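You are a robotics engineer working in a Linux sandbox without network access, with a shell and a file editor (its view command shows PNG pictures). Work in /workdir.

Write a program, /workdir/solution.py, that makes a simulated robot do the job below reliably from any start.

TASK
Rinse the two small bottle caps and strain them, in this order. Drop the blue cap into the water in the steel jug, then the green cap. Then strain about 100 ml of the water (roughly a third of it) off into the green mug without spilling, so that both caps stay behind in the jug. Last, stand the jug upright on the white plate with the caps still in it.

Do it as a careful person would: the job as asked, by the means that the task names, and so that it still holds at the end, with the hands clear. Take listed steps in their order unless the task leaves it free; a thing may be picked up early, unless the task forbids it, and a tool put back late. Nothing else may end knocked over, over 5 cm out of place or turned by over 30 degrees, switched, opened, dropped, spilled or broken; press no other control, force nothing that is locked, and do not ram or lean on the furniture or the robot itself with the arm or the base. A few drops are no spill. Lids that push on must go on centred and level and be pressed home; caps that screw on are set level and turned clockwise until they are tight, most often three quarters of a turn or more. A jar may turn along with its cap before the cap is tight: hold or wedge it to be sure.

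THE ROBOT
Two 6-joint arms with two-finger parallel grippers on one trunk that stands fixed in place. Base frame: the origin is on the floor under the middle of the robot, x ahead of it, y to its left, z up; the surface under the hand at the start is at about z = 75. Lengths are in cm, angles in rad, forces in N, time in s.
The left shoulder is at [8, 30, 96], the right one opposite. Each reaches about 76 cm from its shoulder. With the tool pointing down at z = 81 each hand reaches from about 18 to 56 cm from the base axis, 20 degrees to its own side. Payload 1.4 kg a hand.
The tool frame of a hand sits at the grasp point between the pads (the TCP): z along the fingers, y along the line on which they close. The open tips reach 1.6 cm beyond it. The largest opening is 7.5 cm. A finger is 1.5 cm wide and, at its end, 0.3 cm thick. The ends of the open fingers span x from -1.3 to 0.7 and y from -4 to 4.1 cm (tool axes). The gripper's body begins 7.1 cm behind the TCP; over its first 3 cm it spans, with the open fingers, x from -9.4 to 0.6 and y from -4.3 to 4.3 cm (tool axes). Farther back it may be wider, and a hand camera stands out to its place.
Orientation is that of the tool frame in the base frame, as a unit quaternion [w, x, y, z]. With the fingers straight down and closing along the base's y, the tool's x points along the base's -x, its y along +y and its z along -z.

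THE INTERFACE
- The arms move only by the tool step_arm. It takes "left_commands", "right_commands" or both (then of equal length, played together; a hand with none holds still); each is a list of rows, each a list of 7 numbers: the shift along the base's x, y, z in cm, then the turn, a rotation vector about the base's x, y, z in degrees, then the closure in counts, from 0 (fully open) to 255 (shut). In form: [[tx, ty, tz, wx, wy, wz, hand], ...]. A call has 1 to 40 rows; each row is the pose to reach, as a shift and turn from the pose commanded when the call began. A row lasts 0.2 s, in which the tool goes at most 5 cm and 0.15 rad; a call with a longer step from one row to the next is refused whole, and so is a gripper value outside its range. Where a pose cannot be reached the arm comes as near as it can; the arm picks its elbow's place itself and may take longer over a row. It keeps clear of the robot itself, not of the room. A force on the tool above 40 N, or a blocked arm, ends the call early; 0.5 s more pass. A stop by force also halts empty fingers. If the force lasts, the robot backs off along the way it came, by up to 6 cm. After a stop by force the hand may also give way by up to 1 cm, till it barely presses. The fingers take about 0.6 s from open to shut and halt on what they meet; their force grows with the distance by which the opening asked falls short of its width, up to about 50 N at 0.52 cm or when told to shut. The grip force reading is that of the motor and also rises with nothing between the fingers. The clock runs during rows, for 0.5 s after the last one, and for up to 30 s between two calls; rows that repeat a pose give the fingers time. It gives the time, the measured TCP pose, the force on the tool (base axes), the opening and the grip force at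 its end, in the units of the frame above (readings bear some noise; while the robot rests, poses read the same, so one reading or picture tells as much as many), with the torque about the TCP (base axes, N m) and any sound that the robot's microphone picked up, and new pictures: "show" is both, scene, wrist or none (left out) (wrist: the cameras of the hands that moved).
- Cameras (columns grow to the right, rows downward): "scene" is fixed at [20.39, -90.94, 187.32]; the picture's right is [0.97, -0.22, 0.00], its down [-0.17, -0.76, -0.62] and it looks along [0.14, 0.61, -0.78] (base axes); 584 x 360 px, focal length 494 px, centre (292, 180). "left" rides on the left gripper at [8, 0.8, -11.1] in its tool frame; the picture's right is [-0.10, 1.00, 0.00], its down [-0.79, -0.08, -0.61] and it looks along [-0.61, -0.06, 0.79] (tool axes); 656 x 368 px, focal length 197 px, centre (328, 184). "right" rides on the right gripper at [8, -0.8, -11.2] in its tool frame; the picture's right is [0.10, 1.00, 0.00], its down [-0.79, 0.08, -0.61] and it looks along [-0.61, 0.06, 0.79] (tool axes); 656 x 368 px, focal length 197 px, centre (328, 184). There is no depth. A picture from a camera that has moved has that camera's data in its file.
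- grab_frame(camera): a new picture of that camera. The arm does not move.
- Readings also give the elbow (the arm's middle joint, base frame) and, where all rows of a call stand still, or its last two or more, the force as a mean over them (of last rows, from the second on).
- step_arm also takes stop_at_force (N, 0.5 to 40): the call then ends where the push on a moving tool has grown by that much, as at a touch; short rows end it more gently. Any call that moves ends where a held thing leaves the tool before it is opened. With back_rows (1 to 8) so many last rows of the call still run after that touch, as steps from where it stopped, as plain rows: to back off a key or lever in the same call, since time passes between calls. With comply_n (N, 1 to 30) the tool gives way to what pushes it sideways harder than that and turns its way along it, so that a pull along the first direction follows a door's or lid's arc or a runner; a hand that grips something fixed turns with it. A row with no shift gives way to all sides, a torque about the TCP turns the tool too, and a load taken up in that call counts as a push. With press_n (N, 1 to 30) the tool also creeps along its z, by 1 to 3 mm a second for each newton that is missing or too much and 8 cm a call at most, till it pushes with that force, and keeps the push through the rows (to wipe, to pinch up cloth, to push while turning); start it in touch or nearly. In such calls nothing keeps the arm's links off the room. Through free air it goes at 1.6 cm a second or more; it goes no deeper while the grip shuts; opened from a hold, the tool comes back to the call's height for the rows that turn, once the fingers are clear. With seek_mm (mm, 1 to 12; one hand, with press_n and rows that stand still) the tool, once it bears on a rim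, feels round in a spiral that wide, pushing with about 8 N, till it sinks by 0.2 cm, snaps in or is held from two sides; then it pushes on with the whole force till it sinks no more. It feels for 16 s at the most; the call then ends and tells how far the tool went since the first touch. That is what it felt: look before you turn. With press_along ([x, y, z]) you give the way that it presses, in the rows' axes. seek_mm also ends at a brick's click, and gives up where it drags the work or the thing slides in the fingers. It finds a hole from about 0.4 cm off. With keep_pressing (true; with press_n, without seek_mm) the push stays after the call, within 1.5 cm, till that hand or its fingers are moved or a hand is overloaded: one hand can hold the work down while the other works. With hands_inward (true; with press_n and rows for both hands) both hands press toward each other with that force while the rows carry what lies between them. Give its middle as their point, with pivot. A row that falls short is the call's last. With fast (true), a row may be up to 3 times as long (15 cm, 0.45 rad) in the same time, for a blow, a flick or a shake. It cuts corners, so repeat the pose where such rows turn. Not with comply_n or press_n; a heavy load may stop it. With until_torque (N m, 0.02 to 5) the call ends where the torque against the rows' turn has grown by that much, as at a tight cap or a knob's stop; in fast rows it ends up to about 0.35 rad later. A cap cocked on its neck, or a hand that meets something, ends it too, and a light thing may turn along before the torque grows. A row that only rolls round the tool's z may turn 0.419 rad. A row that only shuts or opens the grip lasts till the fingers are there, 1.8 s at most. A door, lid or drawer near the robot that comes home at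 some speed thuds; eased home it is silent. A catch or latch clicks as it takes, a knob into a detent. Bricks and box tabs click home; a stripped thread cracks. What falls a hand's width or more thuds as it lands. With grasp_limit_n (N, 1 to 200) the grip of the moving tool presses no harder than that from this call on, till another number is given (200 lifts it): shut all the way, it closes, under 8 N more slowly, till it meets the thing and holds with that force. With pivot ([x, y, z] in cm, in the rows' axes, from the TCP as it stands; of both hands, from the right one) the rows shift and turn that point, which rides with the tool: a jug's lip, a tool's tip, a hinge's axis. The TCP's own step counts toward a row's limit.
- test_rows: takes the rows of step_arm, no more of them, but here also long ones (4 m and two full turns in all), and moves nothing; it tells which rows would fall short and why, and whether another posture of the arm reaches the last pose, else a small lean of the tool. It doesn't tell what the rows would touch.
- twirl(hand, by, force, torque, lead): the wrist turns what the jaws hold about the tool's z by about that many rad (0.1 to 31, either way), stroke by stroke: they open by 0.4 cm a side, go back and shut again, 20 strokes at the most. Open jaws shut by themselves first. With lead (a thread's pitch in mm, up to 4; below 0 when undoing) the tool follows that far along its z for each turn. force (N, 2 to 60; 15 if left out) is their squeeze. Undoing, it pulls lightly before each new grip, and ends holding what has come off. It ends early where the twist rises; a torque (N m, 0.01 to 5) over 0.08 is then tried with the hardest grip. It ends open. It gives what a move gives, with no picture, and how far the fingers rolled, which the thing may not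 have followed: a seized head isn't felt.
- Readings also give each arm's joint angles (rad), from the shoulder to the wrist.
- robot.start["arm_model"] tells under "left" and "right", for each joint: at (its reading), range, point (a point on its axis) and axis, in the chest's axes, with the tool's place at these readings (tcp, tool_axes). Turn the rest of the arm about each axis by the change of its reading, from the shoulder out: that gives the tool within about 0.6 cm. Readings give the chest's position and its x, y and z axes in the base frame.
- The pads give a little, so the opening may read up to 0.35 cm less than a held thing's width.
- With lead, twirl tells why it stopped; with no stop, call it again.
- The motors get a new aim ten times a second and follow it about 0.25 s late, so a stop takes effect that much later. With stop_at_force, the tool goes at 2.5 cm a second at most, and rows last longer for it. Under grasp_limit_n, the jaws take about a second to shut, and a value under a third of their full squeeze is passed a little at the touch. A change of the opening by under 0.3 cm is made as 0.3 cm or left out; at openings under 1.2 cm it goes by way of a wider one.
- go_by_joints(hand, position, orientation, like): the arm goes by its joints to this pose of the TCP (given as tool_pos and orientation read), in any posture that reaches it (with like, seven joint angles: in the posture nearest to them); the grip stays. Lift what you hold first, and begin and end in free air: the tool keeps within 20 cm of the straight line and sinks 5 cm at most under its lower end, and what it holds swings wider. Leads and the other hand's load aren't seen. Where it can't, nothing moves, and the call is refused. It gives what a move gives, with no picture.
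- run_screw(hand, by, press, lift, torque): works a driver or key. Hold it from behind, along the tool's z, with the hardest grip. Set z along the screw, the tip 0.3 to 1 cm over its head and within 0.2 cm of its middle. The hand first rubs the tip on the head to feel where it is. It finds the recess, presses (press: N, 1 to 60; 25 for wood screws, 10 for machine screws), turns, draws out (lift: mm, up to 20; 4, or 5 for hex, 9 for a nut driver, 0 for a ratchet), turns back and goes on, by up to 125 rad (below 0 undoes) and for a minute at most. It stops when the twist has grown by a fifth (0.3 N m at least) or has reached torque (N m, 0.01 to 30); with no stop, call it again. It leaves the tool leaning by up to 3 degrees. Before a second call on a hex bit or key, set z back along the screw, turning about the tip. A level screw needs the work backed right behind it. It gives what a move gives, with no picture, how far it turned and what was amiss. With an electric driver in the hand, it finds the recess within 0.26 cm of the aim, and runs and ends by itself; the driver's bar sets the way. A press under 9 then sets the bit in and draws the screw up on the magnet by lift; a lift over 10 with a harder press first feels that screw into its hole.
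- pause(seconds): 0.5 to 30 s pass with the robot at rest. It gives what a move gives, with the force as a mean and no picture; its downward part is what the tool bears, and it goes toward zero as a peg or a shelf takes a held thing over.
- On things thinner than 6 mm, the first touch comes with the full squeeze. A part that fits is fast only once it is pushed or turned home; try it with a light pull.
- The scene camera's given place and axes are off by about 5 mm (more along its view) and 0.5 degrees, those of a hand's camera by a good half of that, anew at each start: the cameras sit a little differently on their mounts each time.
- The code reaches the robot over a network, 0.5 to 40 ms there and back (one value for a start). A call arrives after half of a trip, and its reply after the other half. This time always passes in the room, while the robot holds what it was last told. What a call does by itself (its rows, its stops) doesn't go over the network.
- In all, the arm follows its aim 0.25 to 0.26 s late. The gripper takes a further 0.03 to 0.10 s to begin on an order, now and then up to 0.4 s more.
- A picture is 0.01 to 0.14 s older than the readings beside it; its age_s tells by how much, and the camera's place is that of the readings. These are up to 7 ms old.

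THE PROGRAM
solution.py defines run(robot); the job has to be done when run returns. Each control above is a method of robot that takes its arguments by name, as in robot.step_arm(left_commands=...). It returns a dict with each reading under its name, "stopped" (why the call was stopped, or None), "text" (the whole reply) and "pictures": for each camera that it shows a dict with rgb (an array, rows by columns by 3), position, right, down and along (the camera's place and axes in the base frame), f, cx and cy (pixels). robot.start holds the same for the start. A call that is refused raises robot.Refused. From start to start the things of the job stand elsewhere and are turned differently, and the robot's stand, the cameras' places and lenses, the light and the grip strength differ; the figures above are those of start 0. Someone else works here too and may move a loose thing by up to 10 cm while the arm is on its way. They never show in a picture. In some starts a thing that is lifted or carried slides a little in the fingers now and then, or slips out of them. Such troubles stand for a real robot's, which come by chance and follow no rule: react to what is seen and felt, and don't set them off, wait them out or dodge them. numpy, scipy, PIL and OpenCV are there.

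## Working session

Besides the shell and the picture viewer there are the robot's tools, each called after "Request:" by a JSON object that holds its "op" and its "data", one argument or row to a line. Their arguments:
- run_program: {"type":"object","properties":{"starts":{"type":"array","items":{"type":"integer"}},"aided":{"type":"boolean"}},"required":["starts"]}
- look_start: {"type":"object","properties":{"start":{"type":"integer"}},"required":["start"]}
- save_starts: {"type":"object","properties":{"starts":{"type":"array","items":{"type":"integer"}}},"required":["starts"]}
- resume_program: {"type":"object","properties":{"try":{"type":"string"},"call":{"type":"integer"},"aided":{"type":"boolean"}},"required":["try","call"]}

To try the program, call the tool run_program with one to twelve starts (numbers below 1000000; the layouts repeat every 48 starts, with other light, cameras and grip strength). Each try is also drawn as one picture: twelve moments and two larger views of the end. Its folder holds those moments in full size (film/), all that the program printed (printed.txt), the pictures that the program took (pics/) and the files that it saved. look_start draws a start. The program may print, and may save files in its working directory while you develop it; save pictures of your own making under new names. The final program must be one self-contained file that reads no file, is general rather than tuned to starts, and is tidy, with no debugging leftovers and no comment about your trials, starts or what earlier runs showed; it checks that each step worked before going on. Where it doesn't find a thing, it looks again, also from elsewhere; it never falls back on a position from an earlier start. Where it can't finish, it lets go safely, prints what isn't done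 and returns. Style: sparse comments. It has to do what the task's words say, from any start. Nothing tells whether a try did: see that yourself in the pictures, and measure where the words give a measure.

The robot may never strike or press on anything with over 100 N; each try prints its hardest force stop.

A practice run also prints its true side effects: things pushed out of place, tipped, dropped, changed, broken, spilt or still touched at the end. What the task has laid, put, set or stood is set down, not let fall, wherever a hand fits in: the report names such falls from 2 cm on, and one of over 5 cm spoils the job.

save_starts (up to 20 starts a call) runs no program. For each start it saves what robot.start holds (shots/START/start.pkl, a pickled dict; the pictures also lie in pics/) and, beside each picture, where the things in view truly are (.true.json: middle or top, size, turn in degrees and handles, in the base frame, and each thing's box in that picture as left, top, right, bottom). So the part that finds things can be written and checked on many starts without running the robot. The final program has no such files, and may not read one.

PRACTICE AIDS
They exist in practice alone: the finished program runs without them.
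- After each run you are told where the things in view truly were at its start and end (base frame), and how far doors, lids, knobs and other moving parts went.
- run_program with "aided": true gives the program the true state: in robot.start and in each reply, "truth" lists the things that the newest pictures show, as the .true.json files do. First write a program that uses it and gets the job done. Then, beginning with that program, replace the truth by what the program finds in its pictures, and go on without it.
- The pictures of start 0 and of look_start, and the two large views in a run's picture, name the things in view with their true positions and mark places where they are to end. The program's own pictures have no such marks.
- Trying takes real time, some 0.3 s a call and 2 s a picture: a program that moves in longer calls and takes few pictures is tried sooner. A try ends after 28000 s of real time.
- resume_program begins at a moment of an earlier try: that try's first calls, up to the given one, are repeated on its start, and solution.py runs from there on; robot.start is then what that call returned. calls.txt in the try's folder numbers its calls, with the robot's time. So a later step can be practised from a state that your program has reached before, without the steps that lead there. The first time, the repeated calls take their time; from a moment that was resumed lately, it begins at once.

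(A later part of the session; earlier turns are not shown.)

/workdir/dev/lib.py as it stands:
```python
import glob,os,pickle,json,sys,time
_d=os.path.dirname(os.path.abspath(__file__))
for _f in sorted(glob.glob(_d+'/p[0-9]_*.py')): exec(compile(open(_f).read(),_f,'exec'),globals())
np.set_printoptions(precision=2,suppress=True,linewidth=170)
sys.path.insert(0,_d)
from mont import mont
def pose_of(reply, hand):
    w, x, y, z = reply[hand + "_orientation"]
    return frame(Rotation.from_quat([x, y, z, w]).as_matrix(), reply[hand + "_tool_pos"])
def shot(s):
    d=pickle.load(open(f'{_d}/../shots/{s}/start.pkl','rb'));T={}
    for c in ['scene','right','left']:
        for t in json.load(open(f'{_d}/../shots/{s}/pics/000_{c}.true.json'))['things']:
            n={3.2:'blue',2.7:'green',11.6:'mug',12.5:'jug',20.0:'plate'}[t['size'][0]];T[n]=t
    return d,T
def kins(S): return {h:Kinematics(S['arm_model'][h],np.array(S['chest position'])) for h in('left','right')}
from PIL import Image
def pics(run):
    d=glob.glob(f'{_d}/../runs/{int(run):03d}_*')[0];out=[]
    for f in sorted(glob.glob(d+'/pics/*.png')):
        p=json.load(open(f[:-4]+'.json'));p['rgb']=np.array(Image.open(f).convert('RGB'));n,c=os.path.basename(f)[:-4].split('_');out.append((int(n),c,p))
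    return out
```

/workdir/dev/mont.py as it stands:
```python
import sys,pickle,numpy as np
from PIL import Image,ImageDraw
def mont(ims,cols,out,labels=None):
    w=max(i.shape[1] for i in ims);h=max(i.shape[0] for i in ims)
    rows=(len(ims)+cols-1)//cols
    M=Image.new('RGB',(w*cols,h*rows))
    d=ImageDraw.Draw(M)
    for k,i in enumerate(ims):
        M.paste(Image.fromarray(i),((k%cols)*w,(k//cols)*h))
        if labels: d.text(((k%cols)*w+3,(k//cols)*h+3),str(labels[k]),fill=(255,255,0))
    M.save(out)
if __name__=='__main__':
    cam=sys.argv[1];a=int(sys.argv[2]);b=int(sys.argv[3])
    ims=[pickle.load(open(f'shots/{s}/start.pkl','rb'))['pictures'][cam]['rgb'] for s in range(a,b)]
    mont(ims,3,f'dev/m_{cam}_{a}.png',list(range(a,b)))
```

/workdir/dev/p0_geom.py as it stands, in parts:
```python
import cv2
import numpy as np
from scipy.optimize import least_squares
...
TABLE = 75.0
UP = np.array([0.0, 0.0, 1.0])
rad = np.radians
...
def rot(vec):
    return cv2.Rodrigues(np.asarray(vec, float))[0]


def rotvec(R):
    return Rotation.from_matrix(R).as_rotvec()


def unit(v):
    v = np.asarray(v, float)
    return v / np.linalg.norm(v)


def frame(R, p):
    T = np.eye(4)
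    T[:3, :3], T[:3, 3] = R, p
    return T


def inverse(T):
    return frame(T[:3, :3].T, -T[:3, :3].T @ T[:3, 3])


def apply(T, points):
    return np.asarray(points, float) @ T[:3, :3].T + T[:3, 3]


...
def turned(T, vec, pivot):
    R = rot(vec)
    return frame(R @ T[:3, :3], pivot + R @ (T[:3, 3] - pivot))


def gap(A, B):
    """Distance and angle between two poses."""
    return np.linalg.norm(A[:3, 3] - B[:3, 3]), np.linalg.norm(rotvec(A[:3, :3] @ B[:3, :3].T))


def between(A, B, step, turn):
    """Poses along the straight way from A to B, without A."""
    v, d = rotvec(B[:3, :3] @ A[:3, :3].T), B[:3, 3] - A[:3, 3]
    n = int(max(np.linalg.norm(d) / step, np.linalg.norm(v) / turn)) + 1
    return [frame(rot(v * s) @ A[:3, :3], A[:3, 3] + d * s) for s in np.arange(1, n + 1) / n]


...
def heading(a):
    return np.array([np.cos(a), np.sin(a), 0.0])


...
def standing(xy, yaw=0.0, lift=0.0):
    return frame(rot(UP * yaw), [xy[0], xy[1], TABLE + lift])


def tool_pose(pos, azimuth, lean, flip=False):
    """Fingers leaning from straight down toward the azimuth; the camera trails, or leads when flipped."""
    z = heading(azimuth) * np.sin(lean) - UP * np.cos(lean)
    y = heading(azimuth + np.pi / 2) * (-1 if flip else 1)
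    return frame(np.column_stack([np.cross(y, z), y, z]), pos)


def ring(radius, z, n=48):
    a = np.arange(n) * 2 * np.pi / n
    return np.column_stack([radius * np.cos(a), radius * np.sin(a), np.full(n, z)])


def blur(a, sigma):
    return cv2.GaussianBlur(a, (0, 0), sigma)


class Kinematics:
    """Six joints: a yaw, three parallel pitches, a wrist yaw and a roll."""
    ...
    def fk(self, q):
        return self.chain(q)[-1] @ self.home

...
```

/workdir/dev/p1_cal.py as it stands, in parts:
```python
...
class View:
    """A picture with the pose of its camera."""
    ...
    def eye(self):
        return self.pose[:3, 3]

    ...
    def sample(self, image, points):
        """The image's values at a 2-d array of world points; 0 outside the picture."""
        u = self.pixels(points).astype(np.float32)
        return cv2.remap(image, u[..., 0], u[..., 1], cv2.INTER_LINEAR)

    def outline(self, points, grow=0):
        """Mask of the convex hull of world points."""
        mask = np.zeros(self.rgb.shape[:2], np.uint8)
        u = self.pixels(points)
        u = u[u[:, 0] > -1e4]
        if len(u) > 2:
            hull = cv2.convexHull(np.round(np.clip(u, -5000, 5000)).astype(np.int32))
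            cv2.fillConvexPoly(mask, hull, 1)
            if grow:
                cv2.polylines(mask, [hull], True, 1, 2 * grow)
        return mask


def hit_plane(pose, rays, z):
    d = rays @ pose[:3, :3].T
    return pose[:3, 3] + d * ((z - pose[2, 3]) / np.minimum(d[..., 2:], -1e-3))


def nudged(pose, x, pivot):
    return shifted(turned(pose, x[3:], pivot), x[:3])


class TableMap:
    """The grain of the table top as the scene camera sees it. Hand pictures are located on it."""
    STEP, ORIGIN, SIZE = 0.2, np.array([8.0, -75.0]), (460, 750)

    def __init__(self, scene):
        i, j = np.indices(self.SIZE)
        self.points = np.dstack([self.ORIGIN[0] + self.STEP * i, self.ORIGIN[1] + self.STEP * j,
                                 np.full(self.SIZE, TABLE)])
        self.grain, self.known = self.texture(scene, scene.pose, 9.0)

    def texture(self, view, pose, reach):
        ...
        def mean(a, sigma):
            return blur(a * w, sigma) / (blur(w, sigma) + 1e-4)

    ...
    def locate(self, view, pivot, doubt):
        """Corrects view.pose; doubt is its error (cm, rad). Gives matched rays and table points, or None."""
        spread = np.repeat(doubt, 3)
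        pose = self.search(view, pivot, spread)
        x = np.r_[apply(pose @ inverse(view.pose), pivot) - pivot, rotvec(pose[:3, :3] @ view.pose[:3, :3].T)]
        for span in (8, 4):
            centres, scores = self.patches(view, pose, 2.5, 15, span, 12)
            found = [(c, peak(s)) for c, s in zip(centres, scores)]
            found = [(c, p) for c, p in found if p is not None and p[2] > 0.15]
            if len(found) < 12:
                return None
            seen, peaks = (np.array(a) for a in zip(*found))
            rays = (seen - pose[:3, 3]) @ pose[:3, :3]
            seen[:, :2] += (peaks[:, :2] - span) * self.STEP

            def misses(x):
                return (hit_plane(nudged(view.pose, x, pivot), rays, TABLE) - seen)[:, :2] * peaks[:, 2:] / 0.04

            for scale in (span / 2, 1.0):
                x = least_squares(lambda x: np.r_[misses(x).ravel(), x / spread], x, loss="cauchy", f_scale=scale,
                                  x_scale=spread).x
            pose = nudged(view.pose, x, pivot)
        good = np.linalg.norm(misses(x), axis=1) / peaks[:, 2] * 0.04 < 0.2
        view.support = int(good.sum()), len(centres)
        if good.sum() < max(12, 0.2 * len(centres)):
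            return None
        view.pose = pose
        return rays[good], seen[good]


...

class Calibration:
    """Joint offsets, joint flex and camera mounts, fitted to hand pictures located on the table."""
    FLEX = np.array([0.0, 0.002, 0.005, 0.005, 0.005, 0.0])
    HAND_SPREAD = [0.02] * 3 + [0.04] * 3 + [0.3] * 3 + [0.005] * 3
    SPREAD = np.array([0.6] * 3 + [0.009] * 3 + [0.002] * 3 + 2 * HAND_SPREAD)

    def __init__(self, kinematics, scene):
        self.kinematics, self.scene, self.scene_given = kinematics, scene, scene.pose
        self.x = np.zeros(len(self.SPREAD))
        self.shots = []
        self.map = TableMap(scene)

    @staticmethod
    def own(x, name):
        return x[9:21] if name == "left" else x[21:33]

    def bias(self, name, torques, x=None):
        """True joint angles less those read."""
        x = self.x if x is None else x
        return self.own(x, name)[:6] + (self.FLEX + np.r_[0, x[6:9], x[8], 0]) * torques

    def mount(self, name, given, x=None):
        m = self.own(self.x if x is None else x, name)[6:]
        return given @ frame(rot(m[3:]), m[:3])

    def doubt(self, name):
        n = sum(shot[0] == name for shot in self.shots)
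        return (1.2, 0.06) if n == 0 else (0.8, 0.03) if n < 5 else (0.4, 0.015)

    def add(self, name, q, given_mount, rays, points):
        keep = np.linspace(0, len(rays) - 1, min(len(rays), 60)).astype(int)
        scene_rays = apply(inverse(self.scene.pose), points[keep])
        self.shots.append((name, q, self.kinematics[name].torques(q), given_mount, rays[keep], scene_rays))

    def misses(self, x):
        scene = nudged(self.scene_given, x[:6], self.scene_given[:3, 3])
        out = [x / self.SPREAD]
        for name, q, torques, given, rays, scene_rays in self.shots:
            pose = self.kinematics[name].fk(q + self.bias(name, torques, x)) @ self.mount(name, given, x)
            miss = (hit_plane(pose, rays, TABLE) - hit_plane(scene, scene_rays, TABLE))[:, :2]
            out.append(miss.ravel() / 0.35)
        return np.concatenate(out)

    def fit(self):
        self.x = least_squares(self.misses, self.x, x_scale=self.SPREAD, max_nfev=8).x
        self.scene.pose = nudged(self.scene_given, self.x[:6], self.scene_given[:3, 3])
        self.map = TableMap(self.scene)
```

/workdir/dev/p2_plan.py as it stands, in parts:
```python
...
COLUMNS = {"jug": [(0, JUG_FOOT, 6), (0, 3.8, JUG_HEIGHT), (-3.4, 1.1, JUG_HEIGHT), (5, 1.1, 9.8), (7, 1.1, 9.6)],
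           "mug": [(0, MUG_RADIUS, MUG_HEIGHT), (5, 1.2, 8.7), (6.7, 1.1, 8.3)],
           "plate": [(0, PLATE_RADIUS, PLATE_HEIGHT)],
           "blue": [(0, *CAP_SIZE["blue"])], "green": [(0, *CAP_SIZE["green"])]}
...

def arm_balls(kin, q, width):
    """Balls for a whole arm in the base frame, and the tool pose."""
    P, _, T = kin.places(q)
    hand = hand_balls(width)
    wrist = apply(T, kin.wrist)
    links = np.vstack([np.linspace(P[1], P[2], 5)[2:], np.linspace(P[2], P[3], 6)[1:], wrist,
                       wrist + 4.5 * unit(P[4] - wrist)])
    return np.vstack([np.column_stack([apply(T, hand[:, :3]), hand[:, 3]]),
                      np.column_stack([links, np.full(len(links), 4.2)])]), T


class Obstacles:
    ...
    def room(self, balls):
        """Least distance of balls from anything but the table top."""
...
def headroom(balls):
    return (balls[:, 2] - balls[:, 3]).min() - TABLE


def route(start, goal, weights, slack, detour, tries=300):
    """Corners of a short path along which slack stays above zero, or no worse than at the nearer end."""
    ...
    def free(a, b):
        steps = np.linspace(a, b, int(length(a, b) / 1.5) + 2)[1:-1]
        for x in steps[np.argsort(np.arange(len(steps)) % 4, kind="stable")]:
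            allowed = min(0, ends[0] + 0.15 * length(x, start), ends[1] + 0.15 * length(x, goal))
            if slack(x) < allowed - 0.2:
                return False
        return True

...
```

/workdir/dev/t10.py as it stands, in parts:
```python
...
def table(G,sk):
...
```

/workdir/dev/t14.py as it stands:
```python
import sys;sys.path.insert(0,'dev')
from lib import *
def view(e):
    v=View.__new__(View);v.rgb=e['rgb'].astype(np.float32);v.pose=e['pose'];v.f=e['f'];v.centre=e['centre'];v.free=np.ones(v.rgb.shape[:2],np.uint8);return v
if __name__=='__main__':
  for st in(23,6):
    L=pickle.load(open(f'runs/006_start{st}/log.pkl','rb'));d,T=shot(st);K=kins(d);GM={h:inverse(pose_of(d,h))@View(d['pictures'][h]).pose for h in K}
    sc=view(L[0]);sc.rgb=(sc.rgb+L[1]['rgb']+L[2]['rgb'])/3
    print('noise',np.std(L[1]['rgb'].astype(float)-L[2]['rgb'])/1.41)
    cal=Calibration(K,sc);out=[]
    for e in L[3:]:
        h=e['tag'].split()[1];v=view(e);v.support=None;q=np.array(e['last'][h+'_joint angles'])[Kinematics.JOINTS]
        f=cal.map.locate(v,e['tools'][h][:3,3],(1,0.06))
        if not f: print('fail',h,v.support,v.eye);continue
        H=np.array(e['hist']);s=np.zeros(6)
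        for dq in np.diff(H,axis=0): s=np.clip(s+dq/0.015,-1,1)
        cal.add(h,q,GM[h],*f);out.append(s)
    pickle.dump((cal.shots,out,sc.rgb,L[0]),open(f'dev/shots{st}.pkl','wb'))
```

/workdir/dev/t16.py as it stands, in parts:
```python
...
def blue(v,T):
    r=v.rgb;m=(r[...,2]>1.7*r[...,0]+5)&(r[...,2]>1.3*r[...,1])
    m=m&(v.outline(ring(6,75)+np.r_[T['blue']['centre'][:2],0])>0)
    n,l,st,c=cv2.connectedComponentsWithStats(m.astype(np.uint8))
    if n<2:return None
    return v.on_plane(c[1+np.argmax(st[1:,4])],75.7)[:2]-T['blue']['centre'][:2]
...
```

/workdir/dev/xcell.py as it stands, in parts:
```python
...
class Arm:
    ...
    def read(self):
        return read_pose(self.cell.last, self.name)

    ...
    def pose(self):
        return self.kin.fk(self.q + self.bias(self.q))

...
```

View /workdir/dev/v.png

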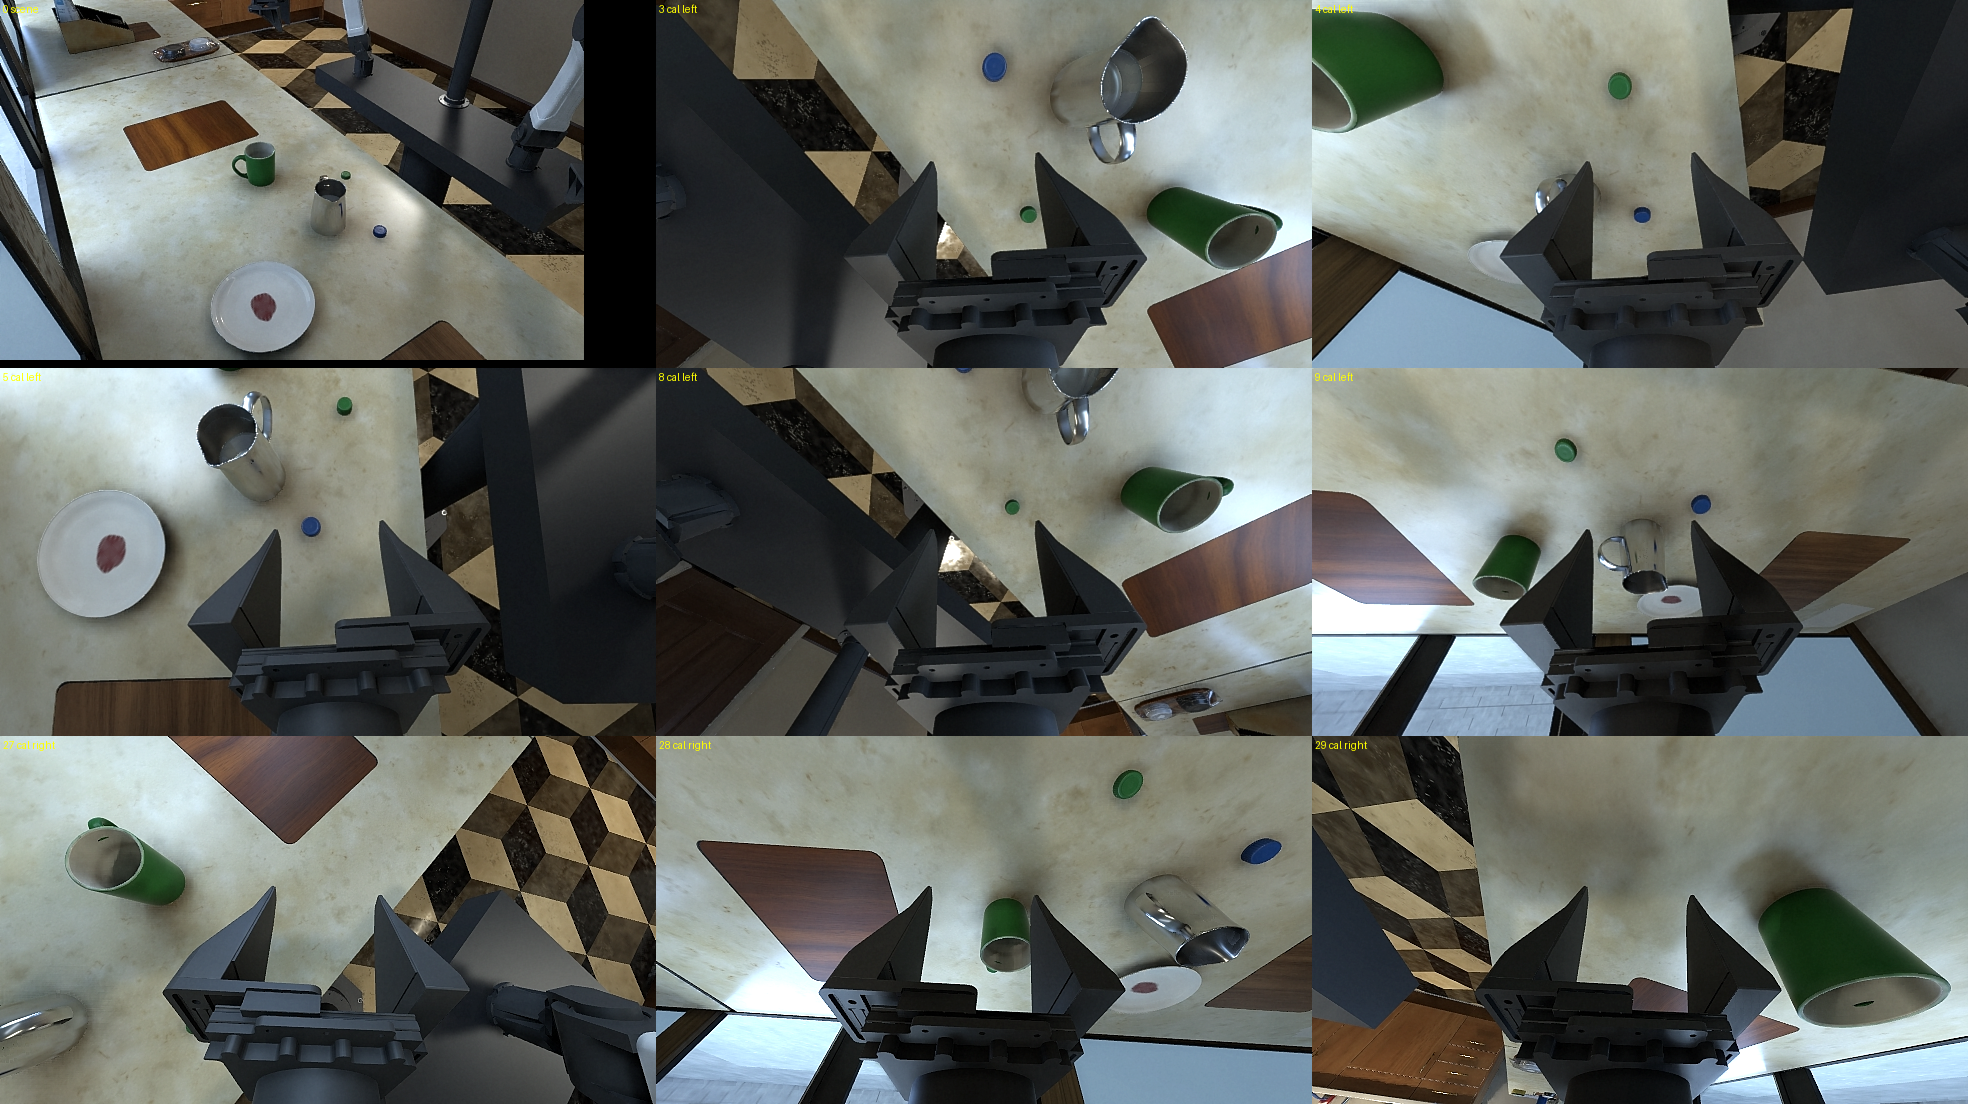

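```bash
cd /workdir; python3 - <<'E'
s=open('dev/p1_cal.py').read()
i=s.index('class Calibration:')
s=s[:i]+'''class Calibration:
    """Errors of the arms and of the cameras' mounts, fitted to hand pictures located on the table."""
    FLEX = np.array([0.0, 0.001, 0.001, 0.009, 0.009, 0.0])
    PLAY = np.array([-0.0025, -0.001, 0.0, 0.0, -0.0004, -0.0004])
    SLOP = np.array([0.0, 0.0, 0.0, 0.003, 0.0035, 0.0])
    # Per arm: joint offsets, camera shift and turn, shift and tilt of the arm's foot.
    ARM_SPREAD = [0.02] * 3 + [0.04] * 3 + [0.3] * 3 + [0.004] * 3 + [0.25] * 3 + [0.015] * 2
    # The scene camera's shift and turn, further flex, and the two arms.
    SPREAD = np.array([0.6] * 3 + [0.009] * 3 + [0.0007, 0.001, 0.004] + 2 * ARM_SPREAD)
    UNMODELLED = np.array([0.08] * 3 + [0.0025] * 3)

    def __init__(self, kinematics):
        self.kinematics = kinematics
        self.x = np.zeros(len(self.SPREAD))
        self.shots = []
        self.scene = self.scene_given = self.map = None

    def begin(self, scene):
        self.scene, self.scene_given, self.map = scene, scene.pose, TableMap(scene)

    def own(self, name, x=None):
        x = self.x if x is None else x
        return x[9:26] if name == "left" else x[26:43]

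    def bias(self, name, torques, ways, x=None):
        """True joint angles less those read; ways tells in which sense each joint last turned."""
        x = self.x if x is None else x
        flex = self.FLEX + np.r_[0, x[6:9], x[8], 0]
        return self.own(name, x)[:6] + flex * torques + self.SLOP * np.tanh(torques / 0.1) + self.PLAY * ways

    def mount(self, name, given, x=None):
        m = self.own(name, x)[6:12]
        return given @ frame(rot(m[3:]), m[:3])

    def foot(self, name, x=None):
        return nudged(np.eye(4), np.r_[self.own(name, x)[12:], 0], self.kinematics[name].point[0])

    def count(self, name):
        return sum(shot[0] == name for shot in self.shots)

    def doubt(self, name):
        n = self.count(name)
        return (1.2, 0.06) if n == 0 else (0.8, 0.03) if n < 5 else (0.4, 0.015)

    def add(self, name, state, given_mount, pose, rays, points):
        keep = np.linspace(0, len(rays) - 1, min(len(rays), 50)).astype(int)
        rays, points = rays[keep], points[keep]
        tcp = (pose @ inverse(given_mount))[:3, 3]
        sway = np.array([(hit_plane(nudged(pose, d, tcp), rays, TABLE) - hit_plane(pose, rays, TABLE))[:, :2].ravel()
                         for d in np.diag(self.UNMODELLED)])
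        weight = np.linalg.inv(np.linalg.cholesky(sway.T @ sway + 0.15 ** 2 * np.eye(sway.shape[1])))
        self.shots.append((name, state, given_mount, rays, apply(inverse(self.scene.pose), points), weight))

    def misses(self, x):
        scene = nudged(self.scene_given, x[:6], self.scene_given[:3, 3])
        out = [x / self.SPREAD]
        for name, (q, torques, ways), given, rays, scene_rays, weight in self.shots:
            tool = self.foot(name, x) @ self.kinematics[name].fk(q + self.bias(name, torques, ways, x))
            miss = hit_plane(tool @ self.mount(name, given, x), rays, TABLE) - hit_plane(scene, scene_rays, TABLE)
            out.append(weight @ miss[:, :2].ravel())
        return np.concatenate(out)

    def fit(self):
        steps = 3 if len(self.shots) < 12 else 2
        self.x = least_squares(self.misses, self.x, x_scale=self.SPREAD, max_nfev=steps + 1, loss="soft_l1",
                               f_scale=2).x
        self.scene.pose = nudged(self.scene_given, self.x[:6], self.scene_given[:3, 3])
        self.map = TableMap(self.scene)
'''
open('dev/p1_cal.py','w').write(s)
E
cat > dev/t17.py <<'E'
import sys;sys.path.insert(0,'dev')
from lib import *
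from t14 import view
from t16b import blue
for st in(23,6):
  shots,dirs,rgb,e0=pickle.load(open(f'dev/shots{st}.pkl','rb'));d,T=shot(st);K=kins(d)
  for sel in('all','high8','high8b'):
    sc=view(e0);given=sc.pose.copy()
    cal=Calibration(K);cal.begin(sc)
    loc=[]
    for (name,q,tq,gm,rays,sr),s in zip(shots,dirs):
        pts=hit_plane(given,sr,TABLE);P=K[name].fk(q)@gm
        f=least_squares(lambda y:(hit_plane(nudged(P,y,P[:3,3]),rays,TABLE)-pts)[:,:2].ravel(),np.zeros(6))
        cal.add(name,(q,tq,s),gm,nudged(P,f.x,P[:3,3]),rays,pts)
    alls=cal.shots
    if sel!='all':
        use=[]
        for h in K:
            c=[s for s in alls if s[0]==h and K[h].fk(s[1][0])[2,3]>90]
            use+=c[:8] if sel=='high8' else c[-8:]
        cal.shots=use
    t0=time.time();cal.fit();cal.fit();x=cal.x;t1=time.time()-t0
    E=[]
    for name,(q,tq,w),gm,rays,sr,W in alls:
        tool=cal.foot(name)@K[name].fk(q+cal.bias(name,tq,w));P=tool@cal.mount(name,gm);pts=hit_plane(sc.pose,sr,TABLE)
        f=least_squares(lambda y:(hit_plane(nudged(P,y,tool[:3,3]),rays,TABLE)-pts)[:,:2].ravel(),np.zeros(6));E.append(np.r_[f.x[:3],np.degrees(f.x[3:])])
    print(st,sel,len(cal.shots),'t %.1f'%t1,'blue',blue(sc,T),'rms',np.sqrt(np.mean(np.array(E)**2,axis=0)),'scene',x[:3],np.degrees(x[3:9]))
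    for h in K:
        o=cal.own(h);print('      ',np.degrees(o[:6]),o[6:9],np.degrees(o[9:12]),o[12:15],np.degrees(o[15:]))
E
sed -n 1,9p dev/t16.py > dev/t16b.py; python3 dev/t17.py
```

```text
23 all 48 t 1.7 blue [-0.59  0.7 ] rms [0.06 0.08 0.08 0.13 0.12 0.08] scene [-0.61 -0.98  0.18] [ 0.02 -0.23 -0.84  0.   -0.02 -0.08]
       [0.89 0.67 0.39 1.8  1.06 3.99] [-0.1   0.13  0.09] [-0.1   0.4   0.28] [-0.28  0.47 -0.1 ] [ 0.02 -1.52]
       [-0.62  0.58 -0.12  5.78 -1.72 -0.09] [0.14 0.1  0.36] [-0.3  -0.08 -0.08] [ 0.43 -0.28 -0.39] [-0.45 -1.3 ]
23 high8 16 t 0.6 blue [-0.59  0.72] rms [0.09 0.12 0.09 0.18 0.14 0.09] scene [-0.64 -0.95  0.15] [ 0.01 -0.23 -0.83 -0.01  0.01 -0.16]
       [0.65 0.39 0.48 1.69 1.33 3.77] [-0.14  0.17  0.05] [-0.    0.26  0.18] [-0.3   0.29 -0.12] [-0.11 -1.22]
       [-0.74  0.34  0.55  4.87 -1.71 -0.24] [0.08 0.13 0.36] [-0.17 -0.11 -0.1 ] [ 0.42 -0.13 -0.06] [-0.48 -0.97]
23 high8b 16 t 0.6 blue [-0.69  0.67] rms [0.07 0.1  0.08 0.15 0.15 0.08] scene [-0.79 -1.07  0.06] [ 0.03 -0.22 -0.82 -0.01  0.03 -0.02]
       [0.83 0.52 0.6  1.51 1.   3.96] [-0.08  0.13  0.09] [-0.14  0.4   0.28] [-0.28  0.39 -0.05] [ 0.13 -1.5 ]
       [-0.61  0.59  0.38  5.1  -1.73 -0.11] [0.09 0.16 0.34] [-0.26 -0.08 -0.08] [ 0.47 -0.2  -0.24] [-0.45 -1.32]
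6 all 46 t 1.5 blue [-0.74  0.18] rms [0.07 0.07 0.09 0.23 0.25 0.1 ] scene [-0.67  0.17  0.49] [-0.17 -0.24  0.02  0.   -0.   -0.1 ]
       [ 0.83  0.03  0.17  1.28  2.45 -4.71] [-0.16 -0.18  0.42] [0.22 0.04 0.1 ] [-0.03 -0.2  -0.17] [-0.01 -0.99]
       [0.37 0.17 0.05 1.69 1.1  2.65] [0.2  0.11 0.58] [ 0.02 -0.07 -0.05] [ 0.14  0.17 -0.32] [ 0.15 -1.11]
6 high8 16 t 0.6 blue [-0.64  0.17] rms [0.1  0.11 0.11 0.25 0.28 0.11] scene [-0.59  0.04  0.66] [-0.17 -0.29  0.01  0.    0.   -0.07]
       [ 0.86  0.23 -0.07  1.11  2.42 -4.69] [-0.13 -0.14  0.36] [0.23 0.06 0.11] [-0.05 -0.11 -0.06] [ 0.13 -0.86]
       [0.35 0.11 0.22 1.43 1.07 2.61] [0.11 0.05 0.6 ] [-0.02 -0.02 -0.01] [ 0.15  0.1  -0.16] [ 0.07 -1.1 ]
6 high8b 16 t 0.6 blue [-0.74  0.24] rms [0.09 0.08 0.1  0.23 0.25 0.1 ] scene [-0.63  0.08  0.57] [-0.14 -0.24  0.01 -0.01 -0.01 -0.02]
       [ 0.76  0.15  0.44  1.01  2.4  -4.75] [-0.15 -0.19  0.36] [0.15 0.   0.07] [-0.03 -0.17 -0.04] [ 0.04 -0.96]
       [0.38 0.33 0.4  1.3  1.09 2.67] [0.21 0.14 0.54] [ 0.04 -0.08 -0.06] [ 0.14  0.15 -0.11] [ 0.19 -1.07]
```

```bash
cd /workdir; cat > dev/p4_arm.py <<'E'


# ---------------------------------------------------------------- arms

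class Trouble(Exception):
    """A step that did not work."""


class Arm:
    """Moves in calibrated poses; joint angles are always those that the motors read."""
    WEIGHTS = np.array([45, 45, 35, 22, 17, 10])
    SAG = np.array([0, 0, 0, 0.006, 0.006, 0])

    def __init__(self, cell, name):
        self.cell, self.name, self.kin, self.cal = cell, name, cell.kinematics[name], cell.calibration
        self.side = 1 if name == "left" else -1
        self.friction = rad([0.2, 0.55, 0.28, 0.2, 0.3, 0.3])
        self.ways = np.zeros(6)
        self.closure = 0
        self.load = None
        w, x, y, z = self.reading("orientation")
        tool = frame(Rotation.from_quat([x, y, z, w]).as_matrix(), self.reading("tool_pos"))
        self.given_mount = inverse(tool) @ View(cell.last["pictures"][name]).pose

    def reading(self, what):
        return self.cell.last[f"{self.name}_{what}"]

    @property
    def other(self):
        return self.cell.arms["right" if self.name == "left" else "left"]

    @property
    def q(self):
        return np.array(self.reading("joint angles"))[Kinematics.JOINTS]

    @property
    def width(self):
        return self.reading("gripper_width")

    @property
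    def mount(self):
        return self.cal.mount(self.name, self.given_mount)

    @property
    def pose(self):
        return self.fk(self.q, self.ways)

    def bias(self, q, ways=0):
        return self.cal.bias(self.name, self.kin.torques(q, self.load), ways)

    def fk(self, q, ways=0):
        return self.cal.foot(self.name) @ self.kin.fk(q + self.bias(q, ways))

    def ik(self, T, ways=0):
        q = self.kin.ik(inverse(self.cal.foot(self.name)) @ T)
        return None if q is None else q - self.bias(q, ways)

    def balls(self, q, width=None):
        balls, T = arm_balls(self.kin, q + self.bias(q), self.width if width is None else width)
        foot = self.cal.foot(self.name)
        return np.column_stack([apply(foot, balls[:, :3]), balls[:, 3]]), foot @ T

    def polar(self, radius, inward, z):
        return self.kin.base + heading(-self.side * inward) * radius + UP * z

    def step(self, rows, **options):
        self.cell.last = self.cell.robot.step_arm(**{self.name + "_commands": rows}, **options)
        return self.cell.last["stopped"]

    def aim(self, q, ways):
        """The pose to command so that friction and sag leave the joints at q."""
        return self.kin.fk(q + self.friction * ways + self.SAG * self.kin.torques(q))

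    def follow(self, path, **options):
        """Goes through a list of joint angles, one a row."""
        while len(path):
            part, path = path[:38], path[38:]
            q, ways = self.q, self.ways
            first = last = self.aim(q, ways)
            rows = []
            for goal in part:
                q, ways = goal, np.clip(ways + (goal - q) / 0.002, -1, 1)
                for last in between(last, self.aim(q, ways), 4.8, 0.145):
                    turn = np.degrees(rotvec(last[:3, :3] @ first[:3, :3].T))
                    rows.append([*map(float, last[:3, 3] - first[:3, 3]), *map(float, turn), self.closure])
            if len(rows) > 40:
                half = len(part) // 2
                self.follow(part[:half], **options)
                path = list(part[half:]) + list(path)
                continue
            stopped = self.step(rows, **options)
            reversal, self.ways = ways - self.ways, ways
            if stopped:
                raise Trouble(f"the {self.name} arm was stopped: {stopped}")
            if self.load is None:
                self.friction = np.clip(self.friction + 0.06 * reversal * np.clip(q - self.q, -0.01, 0.01), 0, 0.02)

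    def through(self, poses, **options):
        path = [self.ik(T, self.ways) for T in poses]
        if any(q is None or self.kin.margin(q) < -0.01 for q in path):
            raise Trouble(f"the {self.name} arm cannot reach that far")
        self.follow(path + path[-1:], **options)

    def line(self, T, step=2.5, turn=0.1, **options):
        self.through(between(self.pose, T, step, turn), **options)

    def settle(self, T, tolerance=0.15, tries=3):
        for _ in range(tries):
            distance, angle = gap(self.pose, T)
            if distance < tolerance and angle < tolerance / 10:
                break
            self.line(T, 0.8, 0.04)

    def slack(self, q, obstacles, keep, width=None):
        """Above zero where the arm is clear of things, of the table and of its joint stops."""
        if q is None:
            return -9.0
        margin = 30 * (self.kin.margin(q) - 0.04)
        if margin < -1:
            return margin
        balls = self.balls(q, width)[0]
        return min(obstacles.room(balls) - keep, headroom(balls) - keep + 1, margin)

    def travel(self, T, keep=4.5):
        """Goes to a pose by a free path."""
        obstacles = self.cell.obstacles(self)
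        start, goal = self.q, self.ik(T)

        def detour(dice):
            return (start + (goal - start) * dice.uniform() + dice.normal(size=6) * [0.25, 0.3, 0.3, 0.4, 0.3, 0.3]
                    + [0, -0.2, -0.1, -0.1, 0, 0])

        corners = goal is not None and route(start, goal, self.WEIGHTS, lambda q: self.slack(q, obstacles, keep), detour)
        if not corners:
            raise Trouble(f"no free path for the {self.name} arm")
        path = []
        for a, b in zip(corners, corners[1:]):
            rows = max(abs(b - a)[[0, 4, 5]].sum() + abs((b - a)[1:4].sum()), abs(b - a) @ self.WEIGHTS / 35) / 0.12
            path += list(np.linspace(a, b, int(rows) + 2)[1:])
        self.follow(path + [goal])

    def park(self):
        T = tool_pose(self.polar(28, rad(-50), 100), self.side * rad(50), 0)
        if gap(self.pose, T)[0] > 3:
            self.travel(T)

    def jaws(self, width, force=200, rows=3):
        self.closure = int(round(255 * np.clip(1 - width / 7.5, 0, 1)))
        self.step([[0] * 6 + [self.closure]] * rows, grasp_limit_n=force)
        return self.width

    def look(self, learn=True):
        """A hand picture; the table in it also refines the calibration."""
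        view = View(self.cell.robot.grab_frame(camera=self.name)["pictures"][self.name])
        tool = self.pose
        view.pose = tool @ self.mount
        view.hide(self.other.balls(self.other.q)[0])
        for hull in hand_hulls(self.width):
            view.free &= 1 - view.outline(apply(tool, hull), 5)
        if learn:
            bare = view.without(self.cell.things)
            found = self.cal.map.locate(bare, tool[:3, 3], self.cal.doubt(self.name))
            if found:
                state = self.q, self.kin.torques(self.q, self.load), self.ways
                self.cal.add(self.name, state, self.given_mount, bare.pose, *found)
                self.cal.fit()
                view.pose = self.pose @ self.mount
        return view
E
python3 - <<'E'
s=open('/workdir/dev/p1_cal.py').read()
s=s.replace('''        return mask


def hit_plane''','''        return mask

    def hide(self, balls):
        for centre, radius in zip(balls[:, :3], balls[:, 3] + 0.7):
            ray = centre - self.eye
            if np.linalg.norm(ray) > radius and unit(ray) @ self.pose[:3, 2] > 0.3:
                across = unit(np.cross(ray, self.pose[:3, 1]))
                disc = ring(radius, 0, 12) @ [across, np.cross(unit(ray), across), UP]
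                self.free &= 1 - self.outline(centre + disc)

    def without(self, things):
        """A copy in which these things are masked."""
        view = copy.copy(self)
        view.free = self.free.copy()
        for name, T in things.items():
            for x, radius, height in COLUMNS[name]:
                column = np.vstack([ring(radius, 0, 16), ring(radius, height, 16)]) + [x, 0, 0]
                view.free &= 1 - self.outline(apply(T, column), 2)
        return view


def hit_plane''')
s=s.replace("        view.support = int(good.sum()), len(centres)\n","")
open('/workdir/dev/p1_cal.py','w').write(s)
s=open('/workdir/dev/p0_geom.py').read()
s=s.replace("import cv2\n","import copy\n\nimport cv2\n",1)
open('/workdir/dev/p0_geom.py','w').write(s)
s=open('/workdir/dev/p2_plan.py').read()
s=s.replace('''def arm_balls(''','''def hand_hulls(width):
    """Convex point sets that cover the hand in its own camera's picture."""
    finger = np.array([[0.75, 0, 1.6], [-0.7, 0, 1.6], [-4.7, 0, -4.3], [-6, 0, -7], [0.75, 0, -7], [0.75, 0.3, 1.6],
                       [0.75, 1.0, -2.5], [0.75, 1.6, -5.5], [-4.4, 3.6, -4.6], [-5.5, 3.2, -7]]) + [0, width / 2, 0]
    body = np.array([[x, y, z] for x in (-9.4, 0.6) for y in (-4.5, 4.5) for z in (-6.6, -12)])
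    return finger, finger * [1, -1, 1], body


def arm_balls(''')
open('/workdir/dev/p2_plan.py','w').write(s)
E
cat > dev/t18.py <<'E'
import sys;sys.path.insert(0,'dev')
from lib import *
ims=[]
for s in(0,5,23):
  d,T=shot(s)
  for h in('left','right'):
    v=View(d['pictures'][h]);tool=pose_of(d,h);im=np.clip(v.rgb*1.6,0,255).astype(np.uint8)
    for H in hand_hulls(7.5):
        m=v.outline(apply(tool,H));c,_=cv2.findContours(m,cv2.RETR_LIST,cv2.CHAIN_APPROX_NONE);cv2.drawContours(im,c,-1,(255,0,0),1)
    ims.append(im[120:,130:530])
mont(ims,2,'dev/v.png')
E
python3 dev/t18.py
```

```text
(no output)
```

View /workdir/dev/v.png

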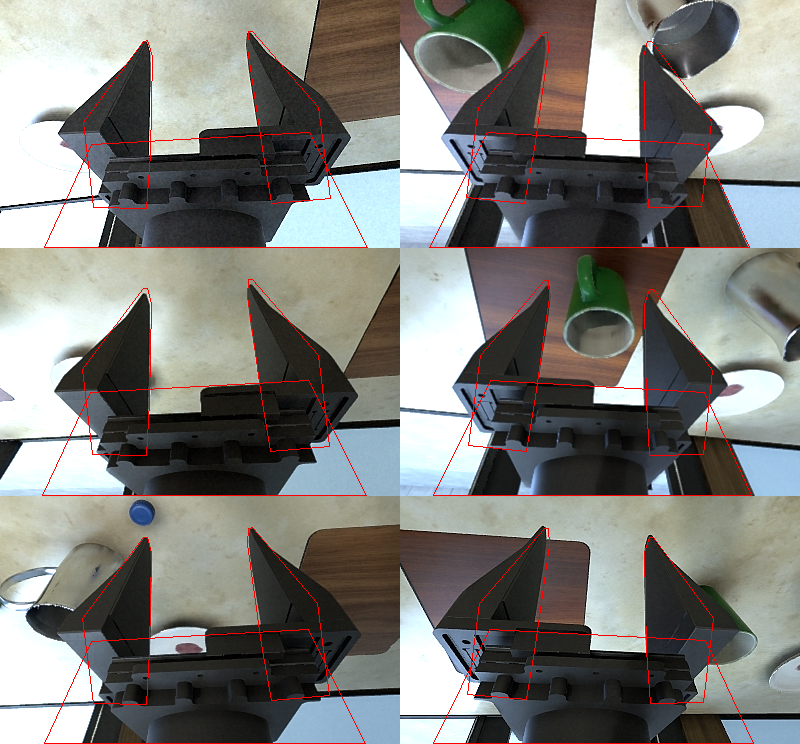

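```bash
cd /workdir; python3 - <<'E'
s=open('/workdir/dev/p2_plan.py').read()
s=s.replace("[0.75, 1.0, -2.5], [0.75, 1.6, -5.5], [-4.4, 3.6, -4.6], [-5.5, 3.2, -7]])","[0.75, 2.9, -5.0], [0.75, 2.6, -7], [-4.4, 3.6, -4.6], [-5.5, 3.2, -7]])")
open('/workdir/dev/p2_plan.py','w').write(s)
E
cat > dev/t19.py <<'E'
import sys;sys.path.insert(0,'dev')
from lib import *
N={3.2:'blue',2.7:'green',11.6:'mug',12.5:'jug',20.0:'plate'}
tiles=[]
for s in range(36):
    d,T=shot(s);v=View(d['pictures']['scene'])
    g=np.dstack([*np.meshgrid(np.arange(30,75,2.),np.arange(-35,35,2.)),np.full((35,23),75.)])
    c=v.sample(v.rgb,g).reshape(-1,3);c=c[c.sum(1)>np.percentile(c.sum(1),50)];w=np.median(c,axis=0)
    L=np.log(blur(v.rgb,0.7)/w+0.04);out=[w];row=[]
    B={N[t['size'][0]]:t['box'] for t in json.load(open(f'shots/{s}/pics/000_scene.true.json'))['things']}
    for n in('blue','green','mug','plate'):
        if n not in B: out.append(np.zeros(3));row.append(np.zeros((40,40,3),np.uint8));continue
        l,t,r,b=B[n];x,y=(l+r)//2,(t+b)//2+(5 if n=='mug' else 0);p=L[min(y,359),x]
        out.append(np.r_[p[0]-p[1],p[2]-p[1],p[1]])
        row.append(cv2.resize(cv2.getRectSubPix(v.rgb.astype(np.uint8),(20,20) if n!='mug' else (60,60),(x,y)),(40,40)))
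    tiles.append(np.hstack(row))
    if s%2==0:print(s,*out)
mont(tiles,6,'dev/v.png')
E
python3 dev/t19.py
```

```text
0 [110.81 110.8  106.54] [-0.7   0.73 -0.91] [-0.55 -0.37 -0.75] [-0.17 -0.1  -0.52] [ 0.36  0.11 -0.74]
2 [117.27 118.77 103.87] [-0.51  0.69 -0.98] [-0.62 -0.41 -0.5 ] [-0.41 -0.25 -0.6 ] [ 0.37  0.14 -0.99]
4 [118.49 119.14 101.39] [-0.34  0.63 -0.69] [-0.54 -0.35 -0.62] [-0.93 -0.46 -0.9 ] [ 0.44  0.2  -0.77]
6 [117.11 121.79 111.51] [-0.65  0.73 -0.91] [-0.73 -0.5  -0.45] [-0.24 -0.03 -0.16] [ 0.4   0.14 -1.04]
8 [136.34 134.67 120.78] [-0.52  0.62 -1.1 ] [-0.62 -0.41 -0.49] [-0.48 -0.48 -0.63] [ 0.37  0.08 -1.02]
10 [112.88 119.88 113.72] [-0.49  0.65 -0.85] [-0.52 -0.38 -0.52] [-0.09 -0.02 -1.18] [ 0.36  0.13 -0.96]
12 [124.7  128.18 112.47] [-0.12  0.4  -0.43] [-0.35 -0.23 -0.42] [-0.82 -0.53 -0.77] [ 0.38  0.13 -0.86]
14 [136.83 135.39 117.29] [-0.51  0.71 -0.99] [-0.53 -0.35 -0.43] [-0.07 -0.02 -1.52] [ 0.4   0.14 -1.06]
16 [106.92 109.8   97.29] [-0.66  0.74 -0.94] [-0.42 -0.35 -0.39] [-0.16 -0.23 -1.93] [ 0.42  0.15 -0.96]
18 [132.46 132.93 115.11] [-0.6   0.73 -0.86] [-0.43 -0.19 -0.66] [-0.06  0.01 -1.64] [ 0.34  0.17 -0.6 ]
20 [130.24 137.09 120.36] [-0.54  0.7  -0.87] [-0.67 -0.38 -0.52] [-0.74 -0.47 -0.85] [ 0.4   0.12 -1.09]
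22 [119.45 122.07 112.58] [-0.53  0.72 -0.83] [-0.56 -0.34 -0.39] [-0.76 -0.69 -0.97] [ 0.39  0.17 -0.83]
24 [117.36 117.55 103.43] [-0.52  0.69 -0.97] [-0.56 -0.41 -0.42] [-0.03 -0.06 -1.58] [ 0.37  0.12 -0.97]
26 [128.24 135.08 127.48] [-0.29  0.56 -0.69] [-0.5  -0.35 -0.4 ] [-0.71 -0.58 -0.98] [ 0.39  0.13 -0.9 ]
28 [119.   124.64 125.67] [-0.22  0.42 -0.52] [-0.46 -0.35 -0.75] [-0.81 -0.76 -1.29] [ 0.09  0.1  -0.19]
30 [122.61 133.09 125.72] [-0.58  0.71 -0.81] [-0.65 -0.38 -0.46] [-0.74 -0.58 -0.85] [ 0.35  0.17 -0.74]
32 [119.49 128.4  122.82] [-0.31  0.54 -0.93] [-0.57 -0.5  -0.54] [-0.74 -0.63 -0.91] [ 0.4   0.06 -0.94]Traceback (most recent call last):
  File "/workdir/dev/t19.py", line 10, in <module>
    B={N[t['size'][0]]:t['box'] for t in json.load(open(f'shots/{s}/pics/000_scene.true.json'))['things']}
                       ~^^^^^^^
KeyError: 'box'
```

View /workdir/dev/v.png

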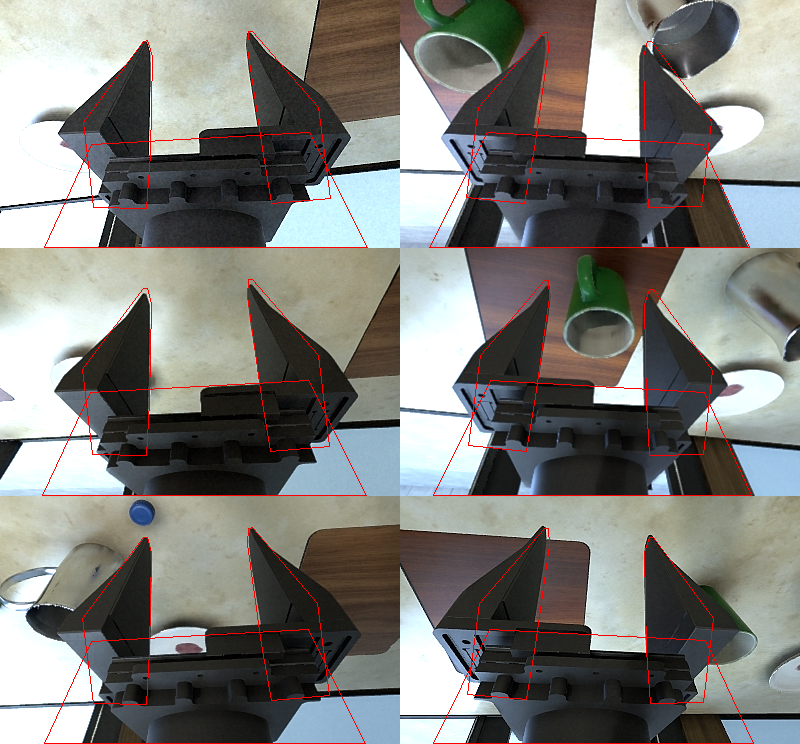

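```bash
cd /workdir; cat > dev/t20.py <<'E'
import sys;sys.path.insert(0,'dev')
from lib import *
from t14 import view
out={}
for st in(23,6):
    L=pickle.load(open(f'runs/006_start{st}/log.pkl','rb'));d,T=shot(st);K=kins(d);GM={h:inverse(pose_of(d,h))@View(d['pictures'][h]).pose for h in K}
    shots,dirs,rgb,e0=pickle.load(open(f'dev/shots{st}.pkl','rb'))
    sc=view(e0);sc.rgb=rgb.astype(np.float32);given=sc.pose.copy();cal=Calibration(K);cal.begin(sc)
    for (name,q,tq,gm,rays,sr),s in zip(shots,dirs):
        pts=hit_plane(given,sr,TABLE);P=K[name].fk(q)@gm
        f=least_squares(lambda y:(hit_plane(nudged(P,y,P[:3,3]),rays,TABLE)-pts)[:,:2].ravel(),np.zeros(6))
        cal.add(name,(q,tq,s),gm,nudged(P,f.x,P[:3,3]),rays,pts)
    cal.fit();cal.fit();V=[]
    for e in L[3:]:
        h=e['tag'].split()[1];v=view(e);q=np.array(e['last'][h+'_joint angles'])[Kinematics.JOINTS]
        s=np.zeros(6)
        for dq in np.diff(np.array(e['hist']),axis=0): s=np.clip(s+dq/0.015,-1,1)
        tool=cal.foot(h)@K[h].fk(q+cal.bias(h,K[h].torques(q),s));v.pose=tool@cal.mount(h,GM[h])
        for H in hand_hulls(7.5): v.free&=1-v.outline(apply(tool,H),5)
        V.append((v.rgb.astype(np.uint8),v.pose,v.f,v.centre,v.free,h,e['truth']))
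    out[st]=(V,(sc.rgb.astype(np.uint8),sc.pose,sc.f,sc.centre,sc.free,'scene',L[0]['truth']),T)
pickle.dump(out,open('dev/views.pkl','wb'))
E
python3 dev/t20.py
cat >> dev/lib.py <<'E'
def mkview(t):
    v=View.__new__(View);v.rgb=t[0].astype(np.float32);v.pose,v.f,v.centre,v.free=t[1:5];v.hand=t[5];v.truth=t[6] if len(t)>6 else None;v.cache={};return v
E
cat > dev/t21.py <<'E'
import sys;sys.path.insert(0,'dev')
from lib import *
D=pickle.load(open('dev/views.pkl','rb'));ims=[]
for st,off in((23,(-0.6,0.7)),(6,(-0.7,0.2))):
    V,sc,T=D[st];J=standing(np.array(T['jug']['centre'][:2])+off,rad(T['jug']['yaw']))
    for z in(11.2,11,10.8,9.6):
        i,j=np.indices((300,450));P=apply(J,np.dstack([(j-180)/30,(i-150)/30,np.full(i.shape,z)]));S=[]
        for t in V:
            v=mkview(t);ok=v.sample(v.free.astype(np.float32),P)
            if ok.mean()>0.98 and unit(v.eye-apply(J,[0,0,11]))[2]>0.55: S.append(v.sample(v.rgb,P))
        im=np.clip(np.mean(S,axis=0)*1.6,0,255).astype(np.uint8)
        for k in range(-5,9):cv2.circle(im,(180+30*k,150),1,(255,0,0));cv2.circle(im,(180,150+30*k),1,(255,0,0))
        ims.append(im)
    print(len(S))
mont(ims,4,'dev/v.png')
E
python3 dev/t21.py
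```

```text
5
2
```

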